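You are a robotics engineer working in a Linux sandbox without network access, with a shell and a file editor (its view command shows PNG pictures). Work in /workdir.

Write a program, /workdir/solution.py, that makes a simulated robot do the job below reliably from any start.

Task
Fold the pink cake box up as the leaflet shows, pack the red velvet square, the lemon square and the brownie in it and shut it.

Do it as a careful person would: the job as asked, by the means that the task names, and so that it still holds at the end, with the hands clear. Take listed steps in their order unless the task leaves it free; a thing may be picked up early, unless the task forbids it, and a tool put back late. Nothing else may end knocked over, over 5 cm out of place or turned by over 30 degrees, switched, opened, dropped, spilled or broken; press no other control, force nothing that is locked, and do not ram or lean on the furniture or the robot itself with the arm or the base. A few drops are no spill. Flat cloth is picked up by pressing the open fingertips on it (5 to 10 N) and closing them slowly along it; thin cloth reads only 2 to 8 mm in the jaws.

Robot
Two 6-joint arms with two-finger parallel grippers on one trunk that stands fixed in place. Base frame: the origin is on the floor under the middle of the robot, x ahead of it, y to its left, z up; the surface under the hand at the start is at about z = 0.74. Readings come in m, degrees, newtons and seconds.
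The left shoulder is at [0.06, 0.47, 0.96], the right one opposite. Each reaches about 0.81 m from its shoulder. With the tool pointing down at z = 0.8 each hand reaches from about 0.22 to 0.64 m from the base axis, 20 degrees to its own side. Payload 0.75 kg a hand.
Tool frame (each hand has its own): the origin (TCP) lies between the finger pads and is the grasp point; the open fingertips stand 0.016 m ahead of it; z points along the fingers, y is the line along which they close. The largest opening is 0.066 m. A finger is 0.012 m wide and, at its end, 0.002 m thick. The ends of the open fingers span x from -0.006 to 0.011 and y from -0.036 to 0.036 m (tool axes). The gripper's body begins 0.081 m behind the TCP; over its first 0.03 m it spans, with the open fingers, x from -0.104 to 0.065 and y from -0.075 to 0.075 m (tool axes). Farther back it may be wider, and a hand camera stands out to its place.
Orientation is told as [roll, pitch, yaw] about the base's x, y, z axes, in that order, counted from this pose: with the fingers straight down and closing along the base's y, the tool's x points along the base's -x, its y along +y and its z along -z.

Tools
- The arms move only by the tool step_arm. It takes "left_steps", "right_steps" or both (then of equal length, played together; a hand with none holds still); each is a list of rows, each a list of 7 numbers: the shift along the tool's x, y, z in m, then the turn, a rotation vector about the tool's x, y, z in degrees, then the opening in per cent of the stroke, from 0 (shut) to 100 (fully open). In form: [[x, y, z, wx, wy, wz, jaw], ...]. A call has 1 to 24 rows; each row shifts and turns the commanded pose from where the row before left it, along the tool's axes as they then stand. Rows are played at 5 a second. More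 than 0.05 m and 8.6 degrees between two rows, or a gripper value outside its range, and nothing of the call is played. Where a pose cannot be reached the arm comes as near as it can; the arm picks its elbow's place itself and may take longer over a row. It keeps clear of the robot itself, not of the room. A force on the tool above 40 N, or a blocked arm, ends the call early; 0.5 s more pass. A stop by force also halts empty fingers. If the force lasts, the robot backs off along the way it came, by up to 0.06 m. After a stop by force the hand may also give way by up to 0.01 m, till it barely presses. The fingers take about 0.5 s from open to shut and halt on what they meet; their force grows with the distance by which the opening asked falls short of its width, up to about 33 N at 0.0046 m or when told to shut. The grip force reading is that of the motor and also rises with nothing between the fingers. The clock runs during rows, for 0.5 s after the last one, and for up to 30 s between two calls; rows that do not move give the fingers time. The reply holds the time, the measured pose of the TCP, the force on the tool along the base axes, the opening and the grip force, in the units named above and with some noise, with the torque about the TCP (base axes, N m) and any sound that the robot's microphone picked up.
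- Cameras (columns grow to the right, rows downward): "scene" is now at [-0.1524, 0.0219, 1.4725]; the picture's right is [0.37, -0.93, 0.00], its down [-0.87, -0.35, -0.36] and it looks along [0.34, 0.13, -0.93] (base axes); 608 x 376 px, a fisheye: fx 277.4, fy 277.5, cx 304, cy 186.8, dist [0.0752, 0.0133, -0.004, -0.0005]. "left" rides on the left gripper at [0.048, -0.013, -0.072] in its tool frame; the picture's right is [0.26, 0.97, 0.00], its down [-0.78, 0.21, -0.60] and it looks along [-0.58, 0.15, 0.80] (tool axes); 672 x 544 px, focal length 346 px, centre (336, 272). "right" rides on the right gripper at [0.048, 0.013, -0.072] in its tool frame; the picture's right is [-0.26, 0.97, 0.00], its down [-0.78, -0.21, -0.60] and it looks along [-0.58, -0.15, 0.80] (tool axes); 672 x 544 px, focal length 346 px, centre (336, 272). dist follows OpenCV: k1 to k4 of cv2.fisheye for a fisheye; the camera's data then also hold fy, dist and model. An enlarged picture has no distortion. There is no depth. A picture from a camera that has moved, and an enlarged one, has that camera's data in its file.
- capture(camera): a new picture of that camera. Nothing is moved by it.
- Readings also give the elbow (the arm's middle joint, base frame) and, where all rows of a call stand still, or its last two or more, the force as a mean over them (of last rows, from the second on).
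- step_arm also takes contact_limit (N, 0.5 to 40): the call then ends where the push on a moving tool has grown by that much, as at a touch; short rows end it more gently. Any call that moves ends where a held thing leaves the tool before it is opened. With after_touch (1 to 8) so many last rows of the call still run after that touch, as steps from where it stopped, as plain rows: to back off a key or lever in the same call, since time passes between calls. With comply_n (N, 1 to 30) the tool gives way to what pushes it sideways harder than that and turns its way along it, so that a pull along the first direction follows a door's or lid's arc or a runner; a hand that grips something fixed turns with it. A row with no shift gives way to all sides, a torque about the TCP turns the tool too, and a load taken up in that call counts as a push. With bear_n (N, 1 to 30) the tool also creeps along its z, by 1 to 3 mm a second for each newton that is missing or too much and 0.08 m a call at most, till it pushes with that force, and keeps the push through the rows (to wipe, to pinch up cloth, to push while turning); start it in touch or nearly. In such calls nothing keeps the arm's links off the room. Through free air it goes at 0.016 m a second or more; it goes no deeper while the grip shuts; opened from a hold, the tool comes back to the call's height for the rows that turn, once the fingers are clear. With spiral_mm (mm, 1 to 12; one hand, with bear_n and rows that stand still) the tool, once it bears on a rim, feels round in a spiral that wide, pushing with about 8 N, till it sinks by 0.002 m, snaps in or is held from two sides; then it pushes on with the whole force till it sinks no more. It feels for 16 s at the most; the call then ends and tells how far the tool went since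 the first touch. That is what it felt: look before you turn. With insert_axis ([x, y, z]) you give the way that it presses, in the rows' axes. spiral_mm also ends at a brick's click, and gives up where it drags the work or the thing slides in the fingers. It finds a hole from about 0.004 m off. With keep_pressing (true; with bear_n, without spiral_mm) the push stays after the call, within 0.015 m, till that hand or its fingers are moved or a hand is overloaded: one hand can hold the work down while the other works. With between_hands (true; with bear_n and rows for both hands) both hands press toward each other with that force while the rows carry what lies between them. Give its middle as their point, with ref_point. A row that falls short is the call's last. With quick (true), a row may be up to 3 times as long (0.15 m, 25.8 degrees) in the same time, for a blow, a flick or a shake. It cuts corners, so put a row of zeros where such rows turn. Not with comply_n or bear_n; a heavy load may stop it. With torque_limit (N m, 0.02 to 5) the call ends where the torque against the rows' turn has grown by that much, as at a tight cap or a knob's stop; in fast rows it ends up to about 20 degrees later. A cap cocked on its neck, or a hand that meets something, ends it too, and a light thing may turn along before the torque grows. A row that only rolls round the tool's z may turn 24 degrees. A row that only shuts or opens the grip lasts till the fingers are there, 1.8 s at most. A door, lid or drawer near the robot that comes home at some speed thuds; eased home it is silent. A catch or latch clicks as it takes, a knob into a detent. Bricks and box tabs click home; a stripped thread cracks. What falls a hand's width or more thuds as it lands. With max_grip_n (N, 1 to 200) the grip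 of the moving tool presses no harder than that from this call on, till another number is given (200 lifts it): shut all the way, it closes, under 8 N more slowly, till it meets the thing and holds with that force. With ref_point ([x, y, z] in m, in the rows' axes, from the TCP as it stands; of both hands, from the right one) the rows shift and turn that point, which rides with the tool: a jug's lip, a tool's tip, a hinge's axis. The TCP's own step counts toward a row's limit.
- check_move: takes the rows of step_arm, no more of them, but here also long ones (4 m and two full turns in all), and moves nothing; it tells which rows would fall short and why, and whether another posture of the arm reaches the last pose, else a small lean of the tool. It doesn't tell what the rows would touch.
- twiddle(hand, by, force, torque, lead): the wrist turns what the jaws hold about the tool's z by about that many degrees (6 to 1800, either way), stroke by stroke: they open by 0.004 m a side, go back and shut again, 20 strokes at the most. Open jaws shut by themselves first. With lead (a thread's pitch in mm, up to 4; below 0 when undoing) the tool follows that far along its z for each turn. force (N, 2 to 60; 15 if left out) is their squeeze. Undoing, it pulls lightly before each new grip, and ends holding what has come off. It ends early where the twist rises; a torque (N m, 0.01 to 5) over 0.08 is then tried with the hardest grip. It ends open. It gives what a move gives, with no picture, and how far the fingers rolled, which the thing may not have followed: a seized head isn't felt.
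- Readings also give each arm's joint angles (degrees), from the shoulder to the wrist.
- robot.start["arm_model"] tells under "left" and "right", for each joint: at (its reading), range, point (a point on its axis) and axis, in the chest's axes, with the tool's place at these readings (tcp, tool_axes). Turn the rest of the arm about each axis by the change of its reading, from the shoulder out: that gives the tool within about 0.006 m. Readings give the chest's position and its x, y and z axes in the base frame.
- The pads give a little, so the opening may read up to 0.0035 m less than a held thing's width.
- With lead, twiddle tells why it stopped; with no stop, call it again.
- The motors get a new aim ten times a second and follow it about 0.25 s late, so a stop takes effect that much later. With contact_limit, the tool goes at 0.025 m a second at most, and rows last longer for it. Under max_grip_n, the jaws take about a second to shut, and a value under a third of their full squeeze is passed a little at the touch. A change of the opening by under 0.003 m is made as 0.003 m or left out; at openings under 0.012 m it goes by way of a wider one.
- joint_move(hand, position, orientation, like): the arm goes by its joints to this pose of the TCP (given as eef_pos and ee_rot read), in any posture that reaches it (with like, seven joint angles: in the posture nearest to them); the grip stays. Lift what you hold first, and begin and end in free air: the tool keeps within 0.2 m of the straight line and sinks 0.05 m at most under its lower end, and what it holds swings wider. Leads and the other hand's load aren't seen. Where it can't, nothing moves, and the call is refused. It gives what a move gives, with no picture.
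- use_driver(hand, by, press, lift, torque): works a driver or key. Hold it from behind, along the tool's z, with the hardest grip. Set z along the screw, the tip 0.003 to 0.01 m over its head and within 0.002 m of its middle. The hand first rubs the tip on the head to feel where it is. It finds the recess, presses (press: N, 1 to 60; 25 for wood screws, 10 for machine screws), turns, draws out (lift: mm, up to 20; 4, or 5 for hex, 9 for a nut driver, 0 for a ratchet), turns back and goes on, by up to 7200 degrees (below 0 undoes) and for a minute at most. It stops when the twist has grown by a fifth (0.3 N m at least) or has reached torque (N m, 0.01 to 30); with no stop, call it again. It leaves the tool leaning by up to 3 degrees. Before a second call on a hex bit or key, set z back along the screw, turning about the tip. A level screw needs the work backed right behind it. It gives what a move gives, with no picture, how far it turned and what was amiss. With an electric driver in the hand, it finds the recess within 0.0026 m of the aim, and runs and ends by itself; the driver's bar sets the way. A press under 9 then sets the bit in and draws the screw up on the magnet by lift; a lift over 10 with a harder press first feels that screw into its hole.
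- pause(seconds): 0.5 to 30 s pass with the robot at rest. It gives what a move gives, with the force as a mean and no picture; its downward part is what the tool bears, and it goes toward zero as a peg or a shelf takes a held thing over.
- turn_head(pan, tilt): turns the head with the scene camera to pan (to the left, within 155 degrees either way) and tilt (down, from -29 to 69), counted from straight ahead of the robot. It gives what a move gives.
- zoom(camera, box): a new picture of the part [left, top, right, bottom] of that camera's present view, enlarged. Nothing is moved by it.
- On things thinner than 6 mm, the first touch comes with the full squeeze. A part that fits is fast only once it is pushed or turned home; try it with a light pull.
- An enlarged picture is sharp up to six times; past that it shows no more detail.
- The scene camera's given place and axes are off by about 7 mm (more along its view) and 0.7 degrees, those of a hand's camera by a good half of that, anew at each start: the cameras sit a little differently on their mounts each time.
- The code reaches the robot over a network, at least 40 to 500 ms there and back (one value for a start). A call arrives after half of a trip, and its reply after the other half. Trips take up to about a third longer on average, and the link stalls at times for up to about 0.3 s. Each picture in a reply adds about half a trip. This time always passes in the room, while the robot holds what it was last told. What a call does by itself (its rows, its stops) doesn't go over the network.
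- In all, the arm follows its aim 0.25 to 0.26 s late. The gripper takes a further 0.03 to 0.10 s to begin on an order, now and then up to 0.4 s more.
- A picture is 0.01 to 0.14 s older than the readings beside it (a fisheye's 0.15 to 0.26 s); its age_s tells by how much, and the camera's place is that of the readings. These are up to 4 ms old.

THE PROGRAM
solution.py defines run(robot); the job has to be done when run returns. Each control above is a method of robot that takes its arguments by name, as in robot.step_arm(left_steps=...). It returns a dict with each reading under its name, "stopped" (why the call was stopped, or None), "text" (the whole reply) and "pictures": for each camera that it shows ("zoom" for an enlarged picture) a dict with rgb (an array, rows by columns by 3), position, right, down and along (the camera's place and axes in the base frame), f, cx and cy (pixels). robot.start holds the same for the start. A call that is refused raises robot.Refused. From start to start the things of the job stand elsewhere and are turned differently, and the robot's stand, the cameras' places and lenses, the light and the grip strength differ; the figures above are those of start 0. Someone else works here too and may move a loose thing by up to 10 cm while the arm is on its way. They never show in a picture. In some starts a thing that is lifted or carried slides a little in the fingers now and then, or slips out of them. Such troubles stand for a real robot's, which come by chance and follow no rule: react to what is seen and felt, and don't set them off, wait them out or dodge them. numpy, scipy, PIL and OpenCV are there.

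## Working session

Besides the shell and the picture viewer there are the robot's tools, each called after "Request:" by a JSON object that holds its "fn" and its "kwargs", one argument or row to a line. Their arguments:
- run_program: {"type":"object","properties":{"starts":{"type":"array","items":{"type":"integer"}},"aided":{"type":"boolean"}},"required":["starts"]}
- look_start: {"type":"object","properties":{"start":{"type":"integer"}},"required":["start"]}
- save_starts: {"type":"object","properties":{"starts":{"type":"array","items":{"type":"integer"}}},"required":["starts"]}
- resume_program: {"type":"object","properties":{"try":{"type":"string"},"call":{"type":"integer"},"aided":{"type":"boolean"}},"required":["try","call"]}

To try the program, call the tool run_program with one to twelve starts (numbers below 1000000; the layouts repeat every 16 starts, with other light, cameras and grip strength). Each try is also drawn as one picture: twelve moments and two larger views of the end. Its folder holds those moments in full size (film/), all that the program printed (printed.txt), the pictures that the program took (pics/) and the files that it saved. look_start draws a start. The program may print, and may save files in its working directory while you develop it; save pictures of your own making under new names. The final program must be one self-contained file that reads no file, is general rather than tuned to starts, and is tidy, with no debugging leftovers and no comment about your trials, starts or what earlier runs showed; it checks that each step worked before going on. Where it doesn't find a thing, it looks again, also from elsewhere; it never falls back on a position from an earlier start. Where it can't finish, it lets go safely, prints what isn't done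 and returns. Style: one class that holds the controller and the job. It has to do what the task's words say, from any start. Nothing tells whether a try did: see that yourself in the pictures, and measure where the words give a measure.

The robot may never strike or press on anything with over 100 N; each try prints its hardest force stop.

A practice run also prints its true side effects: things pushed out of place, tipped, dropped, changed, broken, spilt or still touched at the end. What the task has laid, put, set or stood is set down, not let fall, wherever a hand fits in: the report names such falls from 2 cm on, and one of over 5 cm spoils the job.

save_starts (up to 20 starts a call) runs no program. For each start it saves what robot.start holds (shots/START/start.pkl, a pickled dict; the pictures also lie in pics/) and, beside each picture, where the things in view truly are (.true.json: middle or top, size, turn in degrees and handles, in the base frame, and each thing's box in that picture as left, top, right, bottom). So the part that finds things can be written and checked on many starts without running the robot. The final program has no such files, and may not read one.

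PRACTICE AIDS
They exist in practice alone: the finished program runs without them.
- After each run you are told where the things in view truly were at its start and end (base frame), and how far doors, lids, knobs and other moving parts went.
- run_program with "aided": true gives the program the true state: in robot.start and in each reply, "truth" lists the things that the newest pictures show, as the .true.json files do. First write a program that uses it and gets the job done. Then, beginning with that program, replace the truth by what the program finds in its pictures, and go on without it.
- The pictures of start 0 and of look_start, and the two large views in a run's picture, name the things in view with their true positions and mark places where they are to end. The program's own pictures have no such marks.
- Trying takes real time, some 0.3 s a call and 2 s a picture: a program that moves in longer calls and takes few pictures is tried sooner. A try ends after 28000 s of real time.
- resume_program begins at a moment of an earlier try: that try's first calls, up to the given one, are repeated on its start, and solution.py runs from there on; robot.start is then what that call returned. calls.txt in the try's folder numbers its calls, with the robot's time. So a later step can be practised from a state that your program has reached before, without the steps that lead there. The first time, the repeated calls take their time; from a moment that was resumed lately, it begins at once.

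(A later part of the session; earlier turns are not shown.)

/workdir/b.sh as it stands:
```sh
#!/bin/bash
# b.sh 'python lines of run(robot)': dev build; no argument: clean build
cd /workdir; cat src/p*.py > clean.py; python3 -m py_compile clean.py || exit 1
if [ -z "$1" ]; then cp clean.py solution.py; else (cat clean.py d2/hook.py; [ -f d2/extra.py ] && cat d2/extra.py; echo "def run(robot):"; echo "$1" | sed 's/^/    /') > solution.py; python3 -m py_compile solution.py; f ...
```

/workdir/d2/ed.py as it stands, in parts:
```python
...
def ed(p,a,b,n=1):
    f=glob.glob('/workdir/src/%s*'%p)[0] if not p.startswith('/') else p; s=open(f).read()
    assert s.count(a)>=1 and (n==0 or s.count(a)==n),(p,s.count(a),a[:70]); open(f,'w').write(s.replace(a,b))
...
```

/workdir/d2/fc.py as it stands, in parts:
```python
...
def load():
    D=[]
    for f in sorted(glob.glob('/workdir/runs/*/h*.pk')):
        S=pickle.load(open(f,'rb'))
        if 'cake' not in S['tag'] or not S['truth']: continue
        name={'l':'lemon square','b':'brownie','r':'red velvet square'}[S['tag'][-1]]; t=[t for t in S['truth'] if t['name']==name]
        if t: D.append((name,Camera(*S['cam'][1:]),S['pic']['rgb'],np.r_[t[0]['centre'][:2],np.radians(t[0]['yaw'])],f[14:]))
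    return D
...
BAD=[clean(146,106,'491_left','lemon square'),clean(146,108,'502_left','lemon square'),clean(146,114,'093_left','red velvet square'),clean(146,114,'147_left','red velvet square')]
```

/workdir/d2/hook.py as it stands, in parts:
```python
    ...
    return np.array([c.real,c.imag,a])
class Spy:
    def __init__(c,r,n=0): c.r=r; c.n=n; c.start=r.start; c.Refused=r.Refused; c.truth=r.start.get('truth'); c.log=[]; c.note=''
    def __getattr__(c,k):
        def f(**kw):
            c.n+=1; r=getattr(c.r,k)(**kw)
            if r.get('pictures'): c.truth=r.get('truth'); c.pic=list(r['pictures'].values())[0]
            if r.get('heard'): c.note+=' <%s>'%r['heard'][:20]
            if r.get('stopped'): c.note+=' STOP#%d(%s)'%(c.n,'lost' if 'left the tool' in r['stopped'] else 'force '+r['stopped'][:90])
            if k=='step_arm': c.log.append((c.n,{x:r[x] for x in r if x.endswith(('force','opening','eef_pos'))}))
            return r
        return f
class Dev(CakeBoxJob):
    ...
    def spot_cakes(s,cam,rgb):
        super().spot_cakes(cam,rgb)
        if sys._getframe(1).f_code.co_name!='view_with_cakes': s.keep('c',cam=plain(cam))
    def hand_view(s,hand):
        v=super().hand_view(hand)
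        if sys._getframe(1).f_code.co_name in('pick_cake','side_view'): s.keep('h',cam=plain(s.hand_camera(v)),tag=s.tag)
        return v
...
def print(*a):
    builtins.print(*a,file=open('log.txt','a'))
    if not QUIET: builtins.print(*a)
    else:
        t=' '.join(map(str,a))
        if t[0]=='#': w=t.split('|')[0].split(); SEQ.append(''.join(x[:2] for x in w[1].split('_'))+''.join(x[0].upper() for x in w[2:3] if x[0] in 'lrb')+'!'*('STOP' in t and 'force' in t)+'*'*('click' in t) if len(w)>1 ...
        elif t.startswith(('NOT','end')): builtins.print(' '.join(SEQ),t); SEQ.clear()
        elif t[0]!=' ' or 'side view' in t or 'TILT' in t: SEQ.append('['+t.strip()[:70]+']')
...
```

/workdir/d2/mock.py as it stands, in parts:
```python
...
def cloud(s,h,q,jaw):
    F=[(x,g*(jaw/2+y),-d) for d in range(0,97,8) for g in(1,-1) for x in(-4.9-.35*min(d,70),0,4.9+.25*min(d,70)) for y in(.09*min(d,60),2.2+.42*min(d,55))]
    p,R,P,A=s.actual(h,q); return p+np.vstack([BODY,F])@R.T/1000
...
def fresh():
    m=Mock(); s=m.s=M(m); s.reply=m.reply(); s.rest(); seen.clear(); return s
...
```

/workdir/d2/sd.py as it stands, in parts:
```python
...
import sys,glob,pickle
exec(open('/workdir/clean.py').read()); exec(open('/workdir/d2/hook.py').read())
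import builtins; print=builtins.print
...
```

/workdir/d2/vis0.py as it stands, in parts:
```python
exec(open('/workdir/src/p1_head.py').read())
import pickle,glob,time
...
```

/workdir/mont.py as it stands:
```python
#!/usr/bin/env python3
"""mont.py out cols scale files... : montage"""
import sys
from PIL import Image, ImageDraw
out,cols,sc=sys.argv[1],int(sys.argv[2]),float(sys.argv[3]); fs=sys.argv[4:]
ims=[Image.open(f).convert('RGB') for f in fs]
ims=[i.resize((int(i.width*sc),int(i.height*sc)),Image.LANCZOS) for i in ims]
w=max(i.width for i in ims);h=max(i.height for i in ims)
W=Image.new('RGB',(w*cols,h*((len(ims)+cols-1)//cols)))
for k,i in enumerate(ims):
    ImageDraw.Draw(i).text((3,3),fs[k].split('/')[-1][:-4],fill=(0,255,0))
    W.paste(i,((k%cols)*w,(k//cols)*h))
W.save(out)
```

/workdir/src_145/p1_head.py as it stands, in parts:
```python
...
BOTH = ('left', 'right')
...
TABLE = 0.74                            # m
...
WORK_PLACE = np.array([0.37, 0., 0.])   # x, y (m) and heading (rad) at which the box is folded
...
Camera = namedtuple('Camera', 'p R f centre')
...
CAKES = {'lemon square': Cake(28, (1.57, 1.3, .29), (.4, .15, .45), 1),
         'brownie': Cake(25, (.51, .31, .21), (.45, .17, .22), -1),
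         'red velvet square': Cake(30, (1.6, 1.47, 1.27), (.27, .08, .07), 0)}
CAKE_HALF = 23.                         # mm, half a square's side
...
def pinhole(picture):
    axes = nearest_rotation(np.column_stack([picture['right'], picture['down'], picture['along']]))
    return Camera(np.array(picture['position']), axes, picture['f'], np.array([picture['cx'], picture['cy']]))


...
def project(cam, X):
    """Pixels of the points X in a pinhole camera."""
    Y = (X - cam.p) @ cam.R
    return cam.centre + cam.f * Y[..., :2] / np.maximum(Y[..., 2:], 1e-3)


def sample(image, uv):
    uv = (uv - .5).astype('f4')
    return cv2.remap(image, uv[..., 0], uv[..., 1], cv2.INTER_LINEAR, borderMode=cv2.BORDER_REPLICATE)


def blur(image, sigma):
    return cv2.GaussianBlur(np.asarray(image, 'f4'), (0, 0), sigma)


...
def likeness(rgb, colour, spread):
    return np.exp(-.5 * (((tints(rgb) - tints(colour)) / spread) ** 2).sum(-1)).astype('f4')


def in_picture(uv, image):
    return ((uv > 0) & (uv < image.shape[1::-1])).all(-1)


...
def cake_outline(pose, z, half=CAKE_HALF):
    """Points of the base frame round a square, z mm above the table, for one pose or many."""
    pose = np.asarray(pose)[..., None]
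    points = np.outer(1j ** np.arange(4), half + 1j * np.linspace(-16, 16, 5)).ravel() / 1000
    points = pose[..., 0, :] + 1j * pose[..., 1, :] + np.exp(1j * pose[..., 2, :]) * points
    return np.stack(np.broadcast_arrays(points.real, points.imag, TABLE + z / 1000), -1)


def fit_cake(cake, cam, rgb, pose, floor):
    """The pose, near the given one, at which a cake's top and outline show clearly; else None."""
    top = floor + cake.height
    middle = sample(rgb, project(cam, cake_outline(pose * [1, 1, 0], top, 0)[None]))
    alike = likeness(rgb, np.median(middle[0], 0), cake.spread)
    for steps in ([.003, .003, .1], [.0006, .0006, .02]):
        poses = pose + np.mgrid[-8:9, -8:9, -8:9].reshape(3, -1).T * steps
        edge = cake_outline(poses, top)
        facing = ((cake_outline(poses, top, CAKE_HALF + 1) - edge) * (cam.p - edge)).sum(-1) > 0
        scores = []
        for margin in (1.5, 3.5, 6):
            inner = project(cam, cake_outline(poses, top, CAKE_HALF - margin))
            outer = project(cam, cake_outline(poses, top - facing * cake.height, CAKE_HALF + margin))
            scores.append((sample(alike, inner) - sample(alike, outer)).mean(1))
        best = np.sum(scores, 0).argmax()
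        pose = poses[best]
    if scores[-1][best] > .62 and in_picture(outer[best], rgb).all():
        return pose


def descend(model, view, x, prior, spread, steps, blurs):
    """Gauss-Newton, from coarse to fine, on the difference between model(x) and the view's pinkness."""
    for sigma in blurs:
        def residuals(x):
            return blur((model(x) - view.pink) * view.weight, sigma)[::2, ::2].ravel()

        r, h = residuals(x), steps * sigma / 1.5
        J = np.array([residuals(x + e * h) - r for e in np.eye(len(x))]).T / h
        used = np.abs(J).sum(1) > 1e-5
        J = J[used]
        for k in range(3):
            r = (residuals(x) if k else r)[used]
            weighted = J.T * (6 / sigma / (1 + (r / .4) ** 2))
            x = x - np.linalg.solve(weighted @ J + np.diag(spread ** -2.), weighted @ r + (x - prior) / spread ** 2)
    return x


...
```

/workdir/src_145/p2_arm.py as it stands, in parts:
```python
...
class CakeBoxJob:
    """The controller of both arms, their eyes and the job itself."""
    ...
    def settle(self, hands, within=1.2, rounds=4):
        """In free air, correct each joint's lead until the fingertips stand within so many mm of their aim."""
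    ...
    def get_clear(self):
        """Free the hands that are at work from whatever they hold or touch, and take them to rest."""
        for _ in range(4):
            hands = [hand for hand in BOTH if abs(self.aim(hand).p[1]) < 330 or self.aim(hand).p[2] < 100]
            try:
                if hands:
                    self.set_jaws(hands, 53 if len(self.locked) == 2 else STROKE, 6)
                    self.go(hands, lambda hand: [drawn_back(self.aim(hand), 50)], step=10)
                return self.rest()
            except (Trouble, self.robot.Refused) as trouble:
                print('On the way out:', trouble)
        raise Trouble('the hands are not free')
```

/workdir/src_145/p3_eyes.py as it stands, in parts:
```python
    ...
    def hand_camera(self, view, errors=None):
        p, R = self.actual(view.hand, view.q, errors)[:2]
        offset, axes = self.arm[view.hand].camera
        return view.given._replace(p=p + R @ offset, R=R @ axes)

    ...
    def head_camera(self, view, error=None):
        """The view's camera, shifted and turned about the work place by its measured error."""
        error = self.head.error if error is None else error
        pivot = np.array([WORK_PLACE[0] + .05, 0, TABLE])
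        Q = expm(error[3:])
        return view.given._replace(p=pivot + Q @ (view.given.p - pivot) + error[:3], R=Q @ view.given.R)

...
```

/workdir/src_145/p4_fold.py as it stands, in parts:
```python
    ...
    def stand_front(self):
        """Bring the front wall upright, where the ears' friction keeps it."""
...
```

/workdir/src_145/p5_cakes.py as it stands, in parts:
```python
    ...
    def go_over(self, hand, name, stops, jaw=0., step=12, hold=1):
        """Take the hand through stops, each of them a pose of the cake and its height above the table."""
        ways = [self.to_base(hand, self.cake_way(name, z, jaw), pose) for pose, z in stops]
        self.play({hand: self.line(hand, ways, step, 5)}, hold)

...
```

View /tmp/m.png

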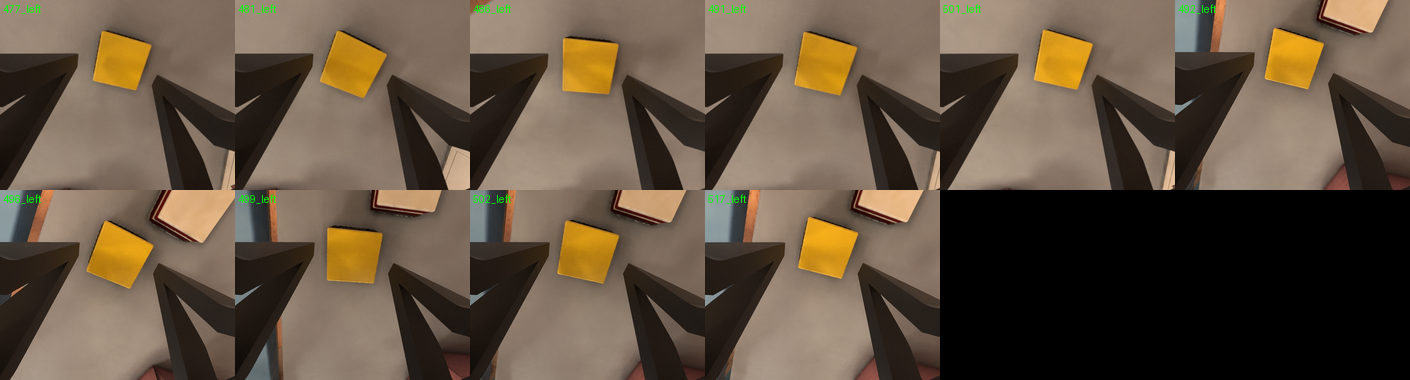

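```bash
cd /workdir && cat > /tmp/t2.py <<'E'
exec(open('/workdir/d2/fc.py').read())
from multiprocessing import Pool
def make(halves,sig,margins=(1.5,3.5,6)):
  def fit(cake, cam, rgb, pose, floor):
    top = floor + cake.height
    colours=[np.median(sample(rgb, project(cam, cake_outline(pose * [1, 1, 0], top, h)[None]))[0],0) for h in halves]
    alike = np.max([likeness(rgb, c, cake.spread) for c in colours],0)
    if sig: alike=blur(alike,sig/1000*cam.f/(cam.p[2]-TABLE-top/1000))
    for steps in ([.003, .003, .1], [.0006, .0006, .02]):
        poses = pose + np.mgrid[-8:9, -8:9, -8:9].reshape(3, -1).T * steps
        edge = cake_outline(poses, top)
        facing = ((cake_outline(poses, top, CAKE_HALF + 1) - edge) * (cam.p - edge)).sum(-1) > 0
        scores = []
        for margin in margins:
            inner = project(cam, cake_outline(poses, top, CAKE_HALF - margin))
            outer = project(cam, cake_outline(poses, top - facing * cake.height, CAKE_HALF + margin))
            scores.append((sample(alike, inner) - sample(alike, outer)).mean(1))
        best = np.sum(scores, 0).argmax()
        pose = poses[best]
    return pose,scores[-1][best]*in_picture(outer[best], rgb).all()
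  return fit
VAR={'old':make((0,),0),'ring':make((0,17),0),'ring+1.5':make((0,17),1.5),'ring+2.2':make((0,17),2.2)}
D=load()[::2]
def one(k):
    name,cam,rgb,true,i=D[k]; r=np.random.default_rng(k); g=true+r.normal(0,1,3)*[.004,.004,.07]; rgb=blur(rgb,1); out=[]
    for f in VAR.values():
        p,s=f(CAKES[name],cam,rgb,g,0); e=(p-true)*[1e3,1e3,57.3]; e[2]=(e[2]+45)%90-45; out.append([*e,s])
    return out
if __name__=='__main__':
    cv2.setNumThreads(1); R=np.array(Pool(2).map(one,range(len(D)))); N=np.array([d[0] for d in D]); pickle.dump((R,N,[d[4] for d in D]),open('/tmp/R.pk','wb'))
    for n in CAKES:
        for j,v in enumerate(VAR):
            X=R[N==n,j]; ok=X[:,3]>.62; print(n[:5],v,len(X),'ok',ok.sum(),'score p5 %.2f'%np.percentile(X[ok,3],5),'ang sd %.1f max %.1f'%(X[ok,2].std(),np.abs(X[ok,2]).max()),'pos sd',X[ok,:2].std(0).round(1))
    for name,cam,rgb,pose,i in BAD: print(i,[(np.round(p*[1e3,1e3,57.3]).tolist(),round(float(s),2)) for p,s in (f(CAKES[name],cam,blur(rgb,1),pose,0) for f in VAR.values())])
E
OMP_NUM_THREADS=1 python3 /tmp/t2.py
```

```text
Traceback (most recent call last):
  File "/tmp/t2.py", line 23, in <module>
    D=load()[::2]
      ~~~~^^
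  File "<string>", line 8, in load
KeyError: 'tag'
```

```bash
cd /workdir && sed -i "s/if 'cake' not in S\['tag'\] or/if 'cake' not in S.get('tag','') or/" d2/fc.py && OMP_NUM_THREADS=1 python3 /tmp/t2.py
```

```text
lemon old 73 ok 71 score p5 0.73 ang sd 4.1 max 10.0 pos sd [4.6 3.6]
lemon ring 73 ok 67 score p5 0.76 ang sd 2.0 max 10.2 pos sd [4.2 3.5]
lemon ring+1.5 73 ok 67 score p5 0.77 ang sd 0.8 max 2.1 pos sd [4.  3.4]
lemon ring+2.2 73 ok 67 score p5 0.74 ang sd 0.6 max 1.7 pos sd [4.  3.4]
brown old 62 ok 62 score p5 0.91 ang sd 0.8 max 1.7 pos sd [4.1 3. ]
brown ring 62 ok 55 score p5 0.89 ang sd 0.7 max 1.5 pos sd [3.9 2.7]
brown ring+1.5 62 ok 55 score p5 0.89 ang sd 1.1 max 3.8 pos sd [3.7 2.8]
brown ring+2.2 62 ok 55 score p5 0.81 ang sd 0.7 max 1.8 pos sd [3.7 2.8]
red v old 47 ok 47 score p5 0.88 ang sd 0.6 max 1.5 pos sd [3.8 3.5]
red v ring 47 ok 45 score p5 0.74 ang sd 0.7 max 2.4 pos sd [3.5 3.4]
red v ring+1.5 47 ok 45 score p5 0.73 ang sd 0.7 max 1.8 pos sd [3.4 3.4]
red v ring+2.2 47 ok 44 score p5 0.75 ang sd 0.5 max 1.2 pos sd [3.4 3.4]
106/491_left [([5.0, -1.0, 0.0], 0.94), ([5.0, -1.0, 0.0], 0.95), ([5.0, -1.0, 0.0], 0.95), ([5.0, -1.0, 0.0], 0.94)]
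108/502_left [([7.0, 2.0, 0.0], 0.93), ([7.0, 2.0, 0.0], 0.93), ([7.0, 2.0, 0.0], 0.93), ([7.0, 2.0, 0.0], 0.92)]
114/093_left [([3.0, 7.0, -1.0], 0.55), ([3.0, 7.0, 0.0], 0.75), ([2.0, 6.0, 0.0], 0.67), ([1.0, 5.0, 0.0], 0.65)]
114/147_left [([5.0, 4.0, 0.0], 0.68), ([5.0, 5.0, 0.0], 0.75), ([2.0, 4.0, 1.0], 0.7), ([2.0, 3.0, 0.0], 0.66)]
```

```bash
cd /workdir && cat > /tmp/t3.py <<'E'
exec(open('/workdir/d2/fc.py').read())
from multiprocessing import Pool
C,F=[.003,.003,.1],[.0006,.0006,.02]
def make(stages,sig,margins=(1.5,3.5,6)):
  def fit(cake, cam, rgb, pose, floor):
    top = floor + cake.height
    for halves,steps in stages:
        colours=[np.median(sample(rgb, project(cam, cake_outline(pose, top, h)[None]))[0],0) for h in halves]
        alike = np.max([likeness(rgb, c, cake.spread) for c in colours],0)
        if sig: alike=blur(alike,sig/1000*cam.f/(cam.p[2]-TABLE))
        poses = pose + np.mgrid[-8:9, -8:9, -8:9].reshape(3, -1).T * steps
        edge = cake_outline(poses, top)
        facing = ((cake_outline(poses, top, CAKE_HALF + 1) - edge) * (cam.p - edge)).sum(-1) > 0
        scores = []
        for margin in margins:
            inner = project(cam, cake_outline(poses, top, CAKE_HALF - margin))
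            outer = project(cam, cake_outline(poses, top - facing * cake.height, CAKE_HALF + margin))
            scores.append((sample(alike, inner) - sample(alike, outer)).mean(1))
        best = np.sum(scores, 0).argmax()
        pose = poses[best]
    return pose,scores[-1][best]*in_picture(outer[best], rgb).all()
  return fit
VAR={'old':make((((0,),C),((0,),F)),0),'two':make((((0,),C),((0,17),F)),2.5),'three':make((((0,),C),((0,17),C),((0,17),F)),2.5)}
D=load()[1::2]
def one(k):
    name,cam,rgb,true,i=D[k]; r=np.random.default_rng(k); rgb=blur(rgb,1); out=[]; a=r.uniform(0,7)
    for g in (true+r.normal(0,1,3)*[.004,.004,.07], true+np.r_[np.cos(a),np.sin(a),0]*r.uniform(.02,.09)):
      for f in VAR.values():
        p,s=f(CAKES[name],cam,rgb,g,0); e=(p-true)*[1e3,1e3,57.3]; e[2]=(e[2]+45)%90-45; out.append([*e,s])
    return out
if __name__=='__main__':
    cv2.setNumThreads(1); R=np.array(Pool(2).map(one,range(len(D)))); N=np.array([d[0] for d in D])
    for n in CAKES:
        for j,v in enumerate(VAR):
            X=R[N==n,j]; ok=X[:,3]>.62; Y=R[N==n,j+len(VAR)]; wrong=np.hypot(*Y[:,:2].T)>14
            print(n[:5],v,len(X),'ok',ok.sum(),'low',np.sort(X[:,3])[:4].round(2),'ang sd %.1f max %.1f'%(X[ok,2].std(),np.abs(X[ok,2]).max()),'pos sd',X[ok,:2].std(0).round(1),'false',np.sort(Y[wrong,3])[-4:].round(2))
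    for name,cam,rgb,pose,i in BAD[2:]: print(i,[(np.round(p*[1e3,1e3,57.3]).tolist(),round(float(s),2)) for p,s in (f(CAKES[name],cam,blur(rgb,1),pose,0) for f in VAR.values())])
E
OMP_NUM_THREADS=1 python3 /tmp/t3.py
```

```text
lemon old 73 ok 73 low [0.69 0.75 0.8  0.82] ang sd 4.5 max 10.0 pos sd [4.  3.3] false [0.6  0.66 0.67 0.69]
lemon two 73 ok 73 low [0.79 0.8  0.81 0.81] ang sd 0.6 max 1.5 pos sd [4.1 3.4] false [0.54 0.58 0.63 0.63]
lemon three 73 ok 73 low [0.79 0.8  0.81 0.81] ang sd 0.6 max 1.5 pos sd [4.1 3.4] false [0.54 0.56 0.63 0.63]
brown old 60 ok 56 low [0. 0. 0. 0.] ang sd 0.7 max 1.7 pos sd [4.1 3. ] false [0.52 0.52 0.54 0.57]
brown two 60 ok 56 low [0. 0. 0. 0.] ang sd 0.7 max 1.7 pos sd [3.9 3. ] false [0.48 0.48 0.49 0.49]
brown three 60 ok 56 low [0. 0. 0. 0.] ang sd 0.7 max 1.7 pos sd [3.9 2.9] false [0.48 0.48 0.49 0.49]
red v old 49 ok 49 low [0.7  0.78 0.81 0.81] ang sd 0.6 max 1.8 pos sd [3.7 3.7] false [0.65 0.66 0.67 0.75]
red v two 49 ok 49 low [0.7  0.77 0.79 0.82] ang sd 0.5 max 1.7 pos sd [3.4 3.3] false [0.61 0.64 0.67 0.69]
red v three 49 ok 49 low [0.7  0.77 0.79 0.82] ang sd 0.5 max 1.7 pos sd [3.4 3.3] false [0.61 0.64 0.67 0.68]
114/093_left [([3.0, 7.0, -1.0], 0.6), ([1.0, 5.0, 0.0], 0.71), ([1.0, 5.0, 0.0], 0.75)]
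114/147_left [([5.0, 4.0, 0.0], 0.69), ([1.0, 3.0, 0.0], 0.8), ([2.0, 3.0, 0.0], 0.76)]
```

```bash
cd /workdir && python3 - <<'E'
exec(open('d2/ed.py').read())
ed('p1','''    middle = sample(rgb, project(cam, cake_outline(pose * [1, 1, 0], top, 0)[None]))
    alike = likeness(rgb, np.median(middle[0], 0), cake.spread)
    for steps in ([.003, .003, .1], [.0006, .0006, .02]):
''','''    alike = 0
    # A shadow may lie across the top, so the colour of its rim counts too, once the rim is roughly known.
    for half, steps in ((0, [.003, .003, .1]), (17, [.0006, .0006, .02])):
        colour = np.median(sample(rgb, project(cam, cake_outline(pose, top, half)[None]))[0], 0)
        alike = np.maximum(alike, blur(likeness(rgb, colour, cake.spread), .0025 * cam.f / (cam.p[2] - TABLE)))
''')
ed('p5','''        for _ in range(4):
            self.settle(hand)
            view = self.hand_view(hand)
            before, pose = pose, fit_cake(CAKES[name], self.hand_camera(view), blur(view.rgb, 1), pose, floor)
            if pose is None:
                break
''','''        for higher in (45, 65, 85, 85):
            self.settle(hand)
            view = self.hand_view(hand)
            seen = fit_cake(CAKES[name], self.hand_camera(view), blur(view.rgb, 1), pose, floor)
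            if seen is None:
                self.go_over(hand, name, [(pose, floor + higher)], jaw)
                continue
            before, pose = pose, seen
''')
E
cat > /tmp/t4.py <<'E'
exec(open('/workdir/d2/fc.py').read()); exec(open('/workdir/d2/hook.py').read().split('class Spy')[0]); from multiprocessing import Pool
new=fit_cake; src=open('/workdir/src_145/p1_head.py').read(); exec(src[src.index('def fit_cake'):src.index('def descend')]); old=fit_cake
F=[f for f in sorted(glob.glob('/workdir/runs/1[1-4][0-9]_*/v*.pk'))]; F=[f for f in F if 'cake' in pickle.load(open(f,'rb'))['tag']][::2]
def one(f):
    global fit_cake
    S=pickle.load(open(f,'rb')); s=CakeBoxJob.__new__(CakeBoxJob); B=S['before']; s.head=B['head']; s.locked=B['locked']; s.box=B['box']; T={t['name']:t for t in S['truth'] or []}
    cam=s.head_camera(SimpleNamespace(given=pinhole(S['pic']))); out=[]
    for fit_cake in (old,new):
        s.cakes={}; s.spot_cakes(cam,S['pic']['rgb']); o=[]
        for n in CAKES:
            if n in s.cakes and n in T: e=(s.cakes[n]-np.r_[T[n]['centre'][:2],np.radians(T[n]['yaw'])])*[1e3,1e3,57.3]; e[2]=(e[2]+45)%90-45
            else: e=np.full(3,999 if n in s.cakes else np.nan)
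            o.append([*e,n in T, n in T and abs(T[n]['centre'][1])<.1])
        out.append(o)
    return out
if __name__=='__main__':
    cv2.setNumThreads(1); R=np.array(Pool(2).map(one,F))
    for i,n in enumerate(CAKES):
      for inside in (0,1):
        for j,v in enumerate(('old','new')):
            X=R[:,j,i]; X=X[X[:,4]==inside]; ok=np.abs(X[:,0])<20; print(n[:5],'in'*inside,v,int(X[:,3].sum()),'found',ok.sum(),'false',(np.abs(X[:,0])>=20).sum(),'mean',X[ok,:3].mean(0),'sd',X[ok,:3].std(0),'max',np.abs(X[ok,:3]).max(0))
E
OMP_NUM_THREADS=1 python3 /tmp/t4.py
```

```text
lemon  old 50 found 36 false 0 mean [-3.4  0.7  0.1] sd [3.4 3.7 1. ] max [8.4 7.  2.5]
lemon  new 50 found 36 false 0 mean [-2.2  1.6  0.5] sd [3.4 3.5 0.8] max [7.6 7.6 2. ]
lemon in old 111 found 111 false 0 mean [-0.1  1.9  0.7] sd [2.9 3.  4.9] max [6.6 7.  7.6]
lemon in new 111 found 111 false 0 mean [ 1.4  2.  -0.1] sd [2.9 2.9 0.8] max [7.8 6.4 2.8]
brown  old 64 found 4 false 0 mean [-2.2  7.3  0.7] sd [2.3 2.4 0.5] max [6.  9.2 1.5]
brown  new 64 found 4 false 0 mean [-0.5  6.9  0.4] sd [2.2 2.1 0.7] max [4.2 8.4 1.5]
brown in old 97 found 93 false 0 mean [1.8 2.6 2.2] sd [2.9 2.8 2.3] max [7.6 7.8 7. ]
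brown in new 97 found 79 false 0 mean [3.2 2.4 2.8] sd [2.9 2.7 1.7] max [8.2 7.  7. ]
red v  old 103 found 24 false 0 mean [0.2 2.1 0.6] sd [3.6 3.7 0.8] max [8.  8.  2.3]
red v  new 103 found 23 false 0 mean [1.8 2.6 0.6] sd [3.5 3.6 1. ] max [9.2 8.6 3. ]
red v in old 58 found 58 false 0 mean [0.1 2.  0.9] sd [2.9 3.  1.5] max [6.4 7.4 9. ]
red v in new 58 found 58 false 0 mean [ 1.7  2.2 -0.2] sd [2.8 2.7 1.4] max [6.6 6.6 3.3]
```

```bash
cd /workdir && python3 - <<'E'
exec(open('d2/ed.py').read())
src=open('src/p1_head.py').read()
old=src[src.index('def fit_cake'):src.index('def descend')]
new='''def fit_cake(cake, cam, rgb, pose, floor):
    """The pose, near the given one, at which a cake's top and outline show clearly; else None."""
    def contrast(image, poses, margin):
        edge = cake_outline(poses, top)
        facing = ((cake_outline(poses, top, CAKE_HALF + 1) - edge) * (cam.p - edge)).sum(-1) > 0
        inner = project(cam, cake_outline(poses, top, CAKE_HALF - margin))
        outer = project(cam, cake_outline(poses, top - facing * cake.height, CAKE_HALF + margin))
        return (sample(image, inner) - sample(image, outer)).mean(1) * in_picture(outer, image).all(1)

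    top, alike = floor + cake.height, 0
    # A shadow may lie across the top, so the colour of its rim counts too, once the rim is roughly known.
    for half, steps in ((0, [.003, .003, .1]), (17, [.0006, .0006, .02])):
        colour = np.median(sample(rgb, project(cam, cake_outline(pose, top, half)[None]))[0], 0)
        alike = np.maximum(alike, likeness(rgb, colour, cake.spread))
        smooth = blur(alike, .0025 * cam.f / (cam.p[2] - TABLE))
        poses = pose + np.mgrid[-8:9, -8:9, -8:9].reshape(3, -1).T * steps
        pose = poses[sum(contrast(smooth, poses, margin) for margin in (1.5, 3.5, 6)).argmax()]
    if contrast(alike, pose[None], 6)[0] > .62:
        return pose


'''
new=new.replace(" * in_picture(outer, image).all(1)","").replace("    if contrast(alike, pose[None], 6)[0] > .62:","    whole = in_picture(project(cam, cake_outline(pose, top, CAKE_HALF + 6)), rgb).all()\n    if whole and contrast(alike, pose[None], 6)[0] > .62:")
ed('p1',old,new)
E
OMP_NUM_THREADS=1 python3 /tmp/t4.py | grep new; cat > /tmp/t5.py <<'E'
exec(open('/workdir/d2/fc.py').read())
for name,cam,rgb,pose,i in BAD: print(i,fit_cake(CAKES[name],cam,blur(rgb,1),pose,0)*[1e3,1e3,57.3])
D=load()[::4]; E=[]
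for k,(name,cam,rgb,true,i) in enumerate(D):
    p=fit_cake(CAKES[name],cam,blur(rgb,1),true+np.random.default_rng(k).normal(0,1,3)*[.004,.004,.07],0)
    if p is None: print('none',i,name)
    else: e=(p-true)*[1e3,1e3,57.3]; e[2]=(e[2]+45)%90-45; E.append(e)
print(len(E),np.mean(E,0),np.std(E,0),np.abs(E).max(0))
E
python3 /tmp/t5.py
```

```text
lemon  new 50 found 36 false 0 mean [-2.2  1.6  0.5] sd [3.4 3.5 0.8] max [7.6 7.6 2. ]
lemon in new 111 found 111 false 0 mean [ 1.4  2.  -0.1] sd [2.9 2.9 0.8] max [7.8 6.4 2.8]
brown  new 64 found 4 false 0 mean [-0.5  7.1  0.4] sd [2.2 2.2 0.7] max [4.2 8.6 1.5]
brown in new 97 found 93 false 0 mean [3.2 2.3 2.9] sd [2.9 2.7 1.6] max [8.2 7.  7. ]
red v  new 103 found 24 false 0 mean [2.  2.8 0.6] sd [3.5 3.7 1.1] max [9.2 8.6 3. ]
red v in new 58 found 58 false 0 mean [ 1.7  2.2 -0.1] sd [2.8 2.7 1.4] max [6.6 6.6 3.3]
106/491_left [ 5.4 -0.6  0. ]
108/502_left [6.6 2.4 0. ]
114/093_left [0.6 5.4 0. ]
114/147_left [1.2 3.  0. ]
none 092_start3/h052.pk lemon square
90 [0.68953322 1.65272023 0.25662195] [4.03705979 3.37075747 0.60246325] [9.4645739  9.38552083 1.63939007]
```

```bash
cd /workdir; python3 - <<'E'
exec(open('/workdir/d2/fc.py').read())
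S=pickle.load(open('runs/092_start3/h052.pk','rb')); cam=Camera(*S['cam'][1:]); t=[t for t in S['truth'] if t['name']=='lemon square'][0]; true=np.r_[t['centre'][:2],np.radians(t['yaw'])]
print(project(cam,np.array(t['centre'])), [None if (p:=fit_cake(CAKES['lemon square'],cam,blur(S['pic']['rgb'],1),true+d,0)) is None else ((p-true)*[1e3,1e3,57.3]).round() for d in ([0,0,0],[.005,0,0],[0,-.008,.1],[-.006,.006,0])])
E
awk '{print $1,$2,$4}' runs/146_start111/calls.txt | awk '$3!="step_arm"{printf "%s:%s(%d) ",$1,substr($3,1,2),$2}' | tr ' ' '\n' | awk -F: '$1>380 && $1<520' | tr '\n' ' '; ls runs/146_start111/film
```

```text
[ 342.85681617 -110.43403297] [None, None, None, None]
398:zo(816) 414:zo(866) 426:zo(887) 437:jo(907) 438:jo(908) 440:zo(910) 451:jo(930) 452:jo(930) 454:zo(932) 464:zo(952) 475:zo(984) 486:zo(1005) 500:zo(1041) 513:zo(1063) 518:ca(1074) 00_0s.png
01_42s.png
02_84s.png
03_143s.png
04_235s.png
05_325s.png
06_504s.png
07_659s.png
08_817s.png
09_1010s.png
10_1184s.png
11_1453s.png
```

```bash
cd /workdir && ./b.sh "r=robot.start
for k in ('left_eef_pos','left_ee_rot','left_joint angles','left_ft_force','left_opening','right_eef_pos','right_joint angles','stopped'): print(k,r[k])
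print(r['text'][-700:])"; sed -n 426,440p runs/146_start111/calls.txt | tr '\n' ';'
```

```text
426 887.1 s zoom;427 891.3 s step_arm;428 892.1 s step_arm;429 893.1 s step_arm;430 894.1 s step_arm;431 896.0 s step_arm;432 899.9 s step_arm;433 901.1 s step_arm;434 902.2 s step_arm;435 903.2 s step_arm;436 906.5 s step_arm;437 907.3 s joint_move;438 908.1 s joint_move;439 909.9 s step_arm;440 910.0 s zoom;
```

Request:
{"fn": "resume_program", "kwargs": {
  "try": "146_start111",
  "call": 436
}}

```text
start 111: the program ran to its end; ended at 907 s after 0 calls; force stops 0; side effects: none; picture: runs/147_start111/film.png
truly, at the start (base frame, m): pink cake box middle [0.35, 0.075, 0.741], turned -103.0 degrees; red velvet square middle [0.542, 0.236, 0.755], turned -141.0 degrees; pink cake box inside top [0.354, 0.075, 0.743], turned -103.0 degrees; lemon square middle [0.487, 0.317, 0.754], turned -159.0 degrees; brownie middle [0.299, -0.285, 0.752], turned 21.0 degrees; pink cake box left inner wall middle [0.394, 0.272, 0.741], turned to -0.0 degrees (shut 90.0, open 0.0); pink cake box right outer wall middle [0.319, -0.059, 0.741], turned to -0.0 degrees (shut 90.0, open 0.0); pink cake box left wall top middle [0.387, 0.241, 0.741], turned to -0.0 degrees (shut 90.0, open 0.0); pink cake box right back ear middle [0.392, -0.061, 0.741], turned to 0.0 degrees (shut 90.0, open 0.0); pink cake box right wall top middle [0.312, -0.09, 0.741], turned to -0.0 degrees (shut 90.0, open 0.0); pink cake box left outer wall middle [0.38, 0.21, 0.741], turned to -0.0 degrees (shut 90.0, open 0.0); pink cake box left front ear middle [0.307, 0.212, 0.741], turned to -0.0 degrees (shut 90.0, open 0.0); pink cake box right inner wall middle [0.305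, -0.121, 0.741], turned to 0.0 degrees (shut 90.0, open 0.0); pink cake box right front ear middle [0.253, -0.03, 0.741], turned to -0.0 degrees (shut 90.0, open 0.0); pink cake box back wall middle [0.421, 0.059, 0.741], turned to -0.0 degrees (shut 90.0, open 0.0); pink cake box right lid wing middle [0.464, -0.071, 0.741], turned to 0.0 degrees (shut 90.0, open 0.0)
truly, at the end (base frame, m): pink cake box middle [0.362, -0.005, 0.741], turned -91.0 degrees; red velvet square middle [0.542, 0.236, 0.755], turned -141.0 degrees; pink cake box inside top [0.366, -0.005, 0.743], turned -91.0 degrees; lemon square middle [0.488, 0.331, 0.754], turned -174.0 degrees; brownie middle [0.323, -0.343, 0.752], turned 83.0 degrees; butter cube middle [0.315, -0.433, 0.757], turned -85.0 degrees; butter plate middle [0.315, -0.46, 0.744], turned -90.0 degrees; butter cube middle [0.315, -0.487, 0.757], turned -94.0 degrees; creaming paddle middle [0.445, -0.46, 0.786], turned 0.0 degrees; push pop lid middle [0.43, 0.473, 0.754], turned -90.0 degrees; pink cake box right lid wing middle [0.442, -0.124, 0.834], turned to 3.9 degrees (shut 90.0, open 0.0); pink cake box right wall top middle [0.361, -0.111, 0.8], turned to 81.2 degrees (shut 90.0, open 0.0); push pop lid middle [0.52, 0.473, 0.754], turned -90.0 degrees; swirl-topped sponge middle [0.437, 0.572, 0.766], turned -90.0 degrees; pink cake box right inner wall middle [0.361, -0.107, 0.772], turned to 98.0 degrees (shut 90.0, open 0.0); pink cake box left lid wing middle [0.445, 0.111, 0.834], turned to 0.1 degrees (shut 90.0, open 0.0)
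truly, parts that move: pink cake box left inner wall turns from 90 (shut) to 0 (open) degrees: -0 at the start, -0 to 114.1 on the way, 98.5 at the end; pink cake box right outer wall turns from 90 (shut) to 0 (open) degrees: -0 at the start, -0.1 to 90.6 on the way, 89.1 at the end; pink cake box left wall top turns from 90 (shut) to 0 (open) degrees: -0 at the start, -1.6 to 97.3 on the way, 80.7 at the end; pink cake box right back ear turns from 90 (shut) to 0 (open) degrees: 0 at the start, -22.9 to 136.5 on the way, 88.9 at the end; pink cake box right wall top turns from 90 (shut) to 0 (open) degrees: -0 at the start, -1.4 to 97.2 on the way, 81.2 at the end; pink cake box left outer wall turns from 90 (shut) to 0 (open) degrees: -0 at the start, -0.1 to 90.6 on the way, 89.1 at the end; pink cake box left front ear turns from 90 (shut) to 0 (open) degrees: -0 at the start, -0 to 137.6 on the way, 88.7 at the end; pink cake box right inner wall turns from 90 (shut) to 0 (open) degrees: 0 at the start, 0 to 114.2 on the way, 98 at the end
left_eef_pos [0.3157, 0.3716, 0.9485]
left_ee_rot [-7.0, -0.4, 0.3]
left_joint angles [16.2, -13.2, 0.0, 126.5, 7.3, 64.6, 13.5]
left_ft_force [10.3, -4.7, 0.1]
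left_opening 0.0202
right_eef_pos [0.3235, -0.3819, 0.9171]
right_joint angles [16.0, -7.3, 0.0, 127.1, 3.8, 61.4, 12.0]
stopped None
.03, -0.38, -0.02]
left_opening: 0.0202
left_grip_force: 0.0
left_joint angles: [16.2, -13.2, 0.0, 126.5, 7.3, 64.6, 13.5]
left_elbow: [0.0499, 0.4729, 1.2659]
right_eef_pos: [0.3235, -0.3819, 0.9171]
right_ee_rot: [3.0, 1.8, 2.2]
right_ft_force: [4.4, 1.7, -2.9]
right_ft_torque: [0.0, 0.0, 0.02]
right_opening: 0.0331
right_grip_force: 0.0
right_joint angles: [16.0, -7.3, 0.0, 127.1, 3.8, 61.4, 12.0]
right_elbow: [0.0801, -0.4639, 1.2652]
left joints allow a turn about the tool's z of: [180.0, -160.0]
right joints allow a turn about the tool's z of: [160.0, -180.0]
chest position: [0.0, 0.0001, 0.96]
chest axes: [[1.0, 0.0, 0.0], [0.0, 1.0, 0.0], [0.0, 0.0, 1.0]]
head pan, tilt: [-0.1, 49.9]
```

```bash
cd /workdir && ./b.sh "r=robot.start
print(' | '.join(l for l in r['text'].split('\n') if not l.startswith(('right','chest','head'))))"; python3 mont.py /tmp/m.png 4 0.5 $(ls runs/146_start111/pics/*zoom.png | awk -F/ '{split($4,a,"_"); if (a[1]>455 && a[1]<505) print}' | head -4);  ls runs/146_start111/pics/*zoom.png | awk -F/ '{split($4,a,"_"); if (a[1]>425 && a[1]<525) printf "%s ", a[1]}'
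```

```text
431 450 467 479 494 508 518 
```

Request:
{"fn": "resume_program", "kwargs": {
  "try": "146_start111",
  "call": 430
}}

```text
start 111: the program ran to its end; ended at 894 s after 0 calls; force stops 0; side effects: none; picture: runs/148_start111/film.png
truly, at the start (base frame, m): pink cake box middle [0.35, 0.075, 0.741], turned -103.0 degrees; red velvet square middle [0.542, 0.236, 0.755], turned -141.0 degrees; pink cake box inside top [0.354, 0.075, 0.743], turned -103.0 degrees; lemon square middle [0.487, 0.317, 0.754], turned -159.0 degrees; brownie middle [0.299, -0.285, 0.752], turned 21.0 degrees; pink cake box left inner wall middle [0.394, 0.272, 0.741], turned to -0.0 degrees (shut 90.0, open 0.0); pink cake box right outer wall middle [0.319, -0.059, 0.741], turned to -0.0 degrees (shut 90.0, open 0.0); pink cake box left wall top middle [0.387, 0.241, 0.741], turned to -0.0 degrees (shut 90.0, open 0.0); pink cake box right back ear middle [0.392, -0.061, 0.741], turned to 0.0 degrees (shut 90.0, open 0.0); pink cake box right wall top middle [0.312, -0.09, 0.741], turned to -0.0 degrees (shut 90.0, open 0.0); pink cake box left outer wall middle [0.38, 0.21, 0.741], turned to -0.0 degrees (shut 90.0, open 0.0); pink cake box left front ear middle [0.307, 0.212, 0.741], turned to -0.0 degrees (shut 90.0, open 0.0); pink cake box right inner wall middle [0.305, -0.121, 0.741], turned to 0.0 degrees (shut 90.0, open 0.0); pink cake box right front ear middle [0.253, -0.03, 0.741], turned to -0.0 degrees (shut 90.0, open 0.0); pink cake box back wall middle [0.421, 0.059, 0.741], turned to -0.0 degrees (shut 90.0, open 0.0); pink cake box right lid wing middle [0.464, -0.071, 0.741], turned to 0.0 degrees (shut 90.0, open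 0.0)
truly, at the end (base frame, m): pink cake box middle [0.362, -0.006, 0.741], turned -91.0 degrees; red velvet square middle [0.542, 0.236, 0.755], turned -141.0 degrees; pink cake box inside top [0.366, -0.006, 0.743], turned -91.0 degrees; lemon square middle [0.488, 0.331, 0.754], turned -174.0 degrees; brownie middle [0.323, -0.343, 0.752], turned 83.0 degrees; pink cake box front wall middle [0.301, -0.005, 0.764], turned to 52.4 degrees (shut 90.0, open 0.0); pink cake box left front ear middle [0.318, 0.1, 0.775], turned to 88.7 degrees (shut 90.0, open 0.0); pink cake box left wall top middle [0.363, 0.1, 0.8], turned to 80.7 degrees (shut 90.0, open 0.0); pink cake box left inner wall middle [0.363, 0.096, 0.772], turned to 98.5 degrees (shut 90.0, open 0.0); pink cake box left outer wall middle [0.363, 0.103, 0.771], turned to 89.1 degrees (shut 90.0, open 0.0); pink cake box left back ear middle [0.401, 0.099, 0.774], turned to 88.9 degrees (shut 90.0, open 0.0); pink cake box back wall middle [0.417, -0.006, 0.768], turned to 67.1 degrees (shut 90.0, open 0.0); pink cake box right inner wall middle [0.361, -0.107, 0.772], turned to 98.0 degrees (shut 90.0, open 0.0); pink cake box right wall top middle [0.361, -0.111, 0.8], turned to 81.2 degrees (shut 90.0, open 0.0); butter cube middle [0.315, -0.433, 0.757], turned -85.0 degrees; pink cake box lid middle [0.445, -0.007, 0.834], turned to 0.3 degrees (shut 90.0, open 0.0)
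truly, parts that move: pink cake box left inner wall turns from 90 (shut) to 0 (open) degrees: -0 at the start, -0 to 114.1 on the way, 98.5 at the end; pink cake box right outer wall turns from 90 (shut) to 0 (open) degrees: -0 at the start, -0.1 to 90.6 on the way, 89.1 at the end; pink cake box left wall top turns from 90 (shut) to 0 (open) degrees: -0 at the start, -1.6 to 97.3 on the way, 80.7 at the end; pink cake box right back ear turns from 90 (shut) to 0 (open) degrees: 0 at the start, -22.9 to 136.5 on the way, 88.9 at the end; pink cake box right wall top turns from 90 (shut) to 0 (open) degrees: -0 at the start, -1.4 to 97.2 on the way, 81.2 at the end; pink cake box left outer wall turns from 90 (shut) to 0 (open) degrees: -0 at the start, -0.1 to 90.6 on the way, 89.1 at the end; pink cake box left front ear turns from 90 (shut) to 0 (open) degrees: -0 at the start, -0 to 137.6 on the way, 88.7 at the end; pink cake box right inner wall turns from 90 (shut) to 0 (open) degrees: 0 at the start, 0 to 114.2 on the way, 98 at the end
time: 894.1 | left_eef_pos: [0.2758, 0.0368, 0.8053] | left_ee_rot: [29.9, -11.8, -94.9] | left_ft_force: [-4.4, 9.6, 5.7] | left_ft_torque: [0.29, -0.06, 0.23] | left_opening: 0.036 | left_grip_force: 0.0 | left_joint angles: [72.9, 29.6, 0.0, 106.7, -49.8, 31.2, 21.8] | left_elbow: [0.1189, 0.2789, 1.1909] | left joints allow a turn about the tool's z of: [10.0, -150.0]
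```

```bash
cd /workdir; cat > /tmp/t6.py <<'E'
import sys; sys.argv=['x']; __name__='m'
exec(open('/workdir/d2/mock.py').read())
for front in (45,52,58,65,72):
    for dx in (-12,0):
        s=fresh(); s.box=WORK_PLACE+[dx/1000,0,0]; s.angle.update(BX,front=front); s.locked=set(BOTH); low=[1]; play0=s.play
        def play(paths,hold=0,**k):
            for q,jaw,_ in paths['left']: X=cloud(s,'left',q,jaw); low.append(np.maximum(X[:,0]-.185,X[:,2]-.843).min())
            play0(paths,hold,**k)
        s.play=play
        try: s.stand_front(); print(front,dx,'clearance %.0f'%(min(low)*1e3),{k[1]:round(v*1e3) for k,v in seen.items() if 'platform' not in k[1]})
        except Trouble as e: print(front,dx,e)
E
python3 /tmp/t6.py; grep -h "stand_front\|shift_box\|roll_side l" runs/1[34][0-9]_start*/log.txt | grep -o "stand_front.*" | cut -c1-40 | sort | uniq -c | sort -rn | head -8; python3 - <<'E'
import pickle,glob
from types import SimpleNamespace
A=[]
for f in glob.glob('/workdir/runs/1[1-4][0-9]_start*/v*.pk'):
    S=pickle.load(open(f,'rb'))
    if S['tag']=='stand_front': A.append((round(S['before']['angle']['front']),round(S['before']['box'][0]*1e3-370)))
print(sorted(A))
E
```

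```text
      2 stand_front | F91? Lfe89? Lbe89? Rfe89? 
      2 stand_front | F90? Lfe89? Lbe89? Rbe89? 
      1 stand_front | F91? | -8,1,-1 ERR[2.2 0.1
      1 stand_front | F91? | -6,0,1 
      1 stand_front | F91? | -5,0,1 
      1 stand_front | F91? | -11,1,0 
      1 stand_front | F91? Lfe89? Lbe89? Rbe89? 
      1 stand_front | F91? Lfe89? Lbe89? Lt84? R
[(52, -2), (53, 3), (54, 8), (55, 0), (55, 4), (56, -2), (56, -1), (56, 0), (56, 1), (56, 2), (56, 3), (56, 5), (57, -10), (57, -5), (57, -4), (57, -3), (57, -3), (57, -2), (57, -1), (57, -1), (57, 0), (57, 2), (57, 4), (58, -4), (58, -1), (58, -1), (58, 1), (59, -2), (59, -1), (59, -1), (59, 0), (59, 2), (59, 3), (60, -4), (60, 0)]Traceback (most recent call last):
  File "/tmp/t6.py", line 10, in <module>
    try: s.stand_front(); print(front,dx,'clearance %.0f'%(min(low)*1e3),{k[1]:round(v*1e3) for k,v in seen.items() if 'platform' not in k[1]})
         ~~~~~~~~~~~~~^^
  File "/workdir/clean.py", line 1254, in stand_front
    self.take_hold('left', way(now, 8, jaw=36), 110, 200)
    ~~~~~~~~~~~~~~^^^^^^^^^^^^^^^^^^^^^^^^^^^^^^^^^^^^^^^
  File "/workdir/clean.py", line 950, in take_hold
    self.set_jaws(hands, 0, 5, max_grip_n=grip)
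    ~~~~~~~~~~~~~^^^^^^^^^^^^^^^^^^^^^^^^^^^^^^
  File "/workdir/clean.py", line 642, in set_jaws
    self.go(hands, lambda hand: [self.aim(hand)._replace(jaw=jaw)], hold=hold, **options)
    ~~~~~~~^^^^^^^^^^^^^^^^^^^^^^^^^^^^^^^^^^^^^^^^^^^^^^^^^^^^^^^^^^^^^^^^^^^^^^^^^^^^^^
  File "/workdir/clean.py", line 597, in go
    self.play({hand: self.line(hand, [self.to_base(hand, way) for way in plan], step, ang)
    ~~~~~~~~~^^^^^^^^^^^^^^^^^^^^^^^^^^^^^^^^^^^^^^^^^^^^^^^^^^^^^^^^^^^^^^^^^^^^^^^^^^^^^
               for hand, plan in self.each(hands, ways)}, hold, **options)
               ^^^^^^^^^^^^^^^^^^^^^^^^^^^^^^^^^^^^^^^^^^^^^^^^^^^^^^^^^^^
  File "/tmp/t6.py", line 8, in play
    play0(paths,hold,**k)
    ~~~~~^^^^^^^^^^^^^^^^
  File "<string>", line 37, in play
  File "/workdir/clean.py", line 559, in play
    self.reply = self.robot.step_arm(**rows, **options)
                 ~~~~~~~~~~~~~~~~~~~^^^^^^^^^^^^^^^^^^^
  File "<string>", line 17, in reply
TypeError: unsupported operand type(s) for /: 'method' and 'int'
```

```bash
cd /workdir && sed -i "s/s=fresh(); s.box/s=fresh(); s.robot.held=0; s.box/" /tmp/t6.py && python3 /tmp/t6.py
```

```text
45 -12 clearance -27 {}
45 0 clearance -20 {}
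52 -12 clearance -13 {}
52 0 clearance -6 {}
58 -12 clearance -2 {}
58 0 clearance 6 {}
65 -12 clearance 11 {}
65 0 clearance 20 {}
72 -12 clearance 26 {}
72 0 clearance 36 {}
```

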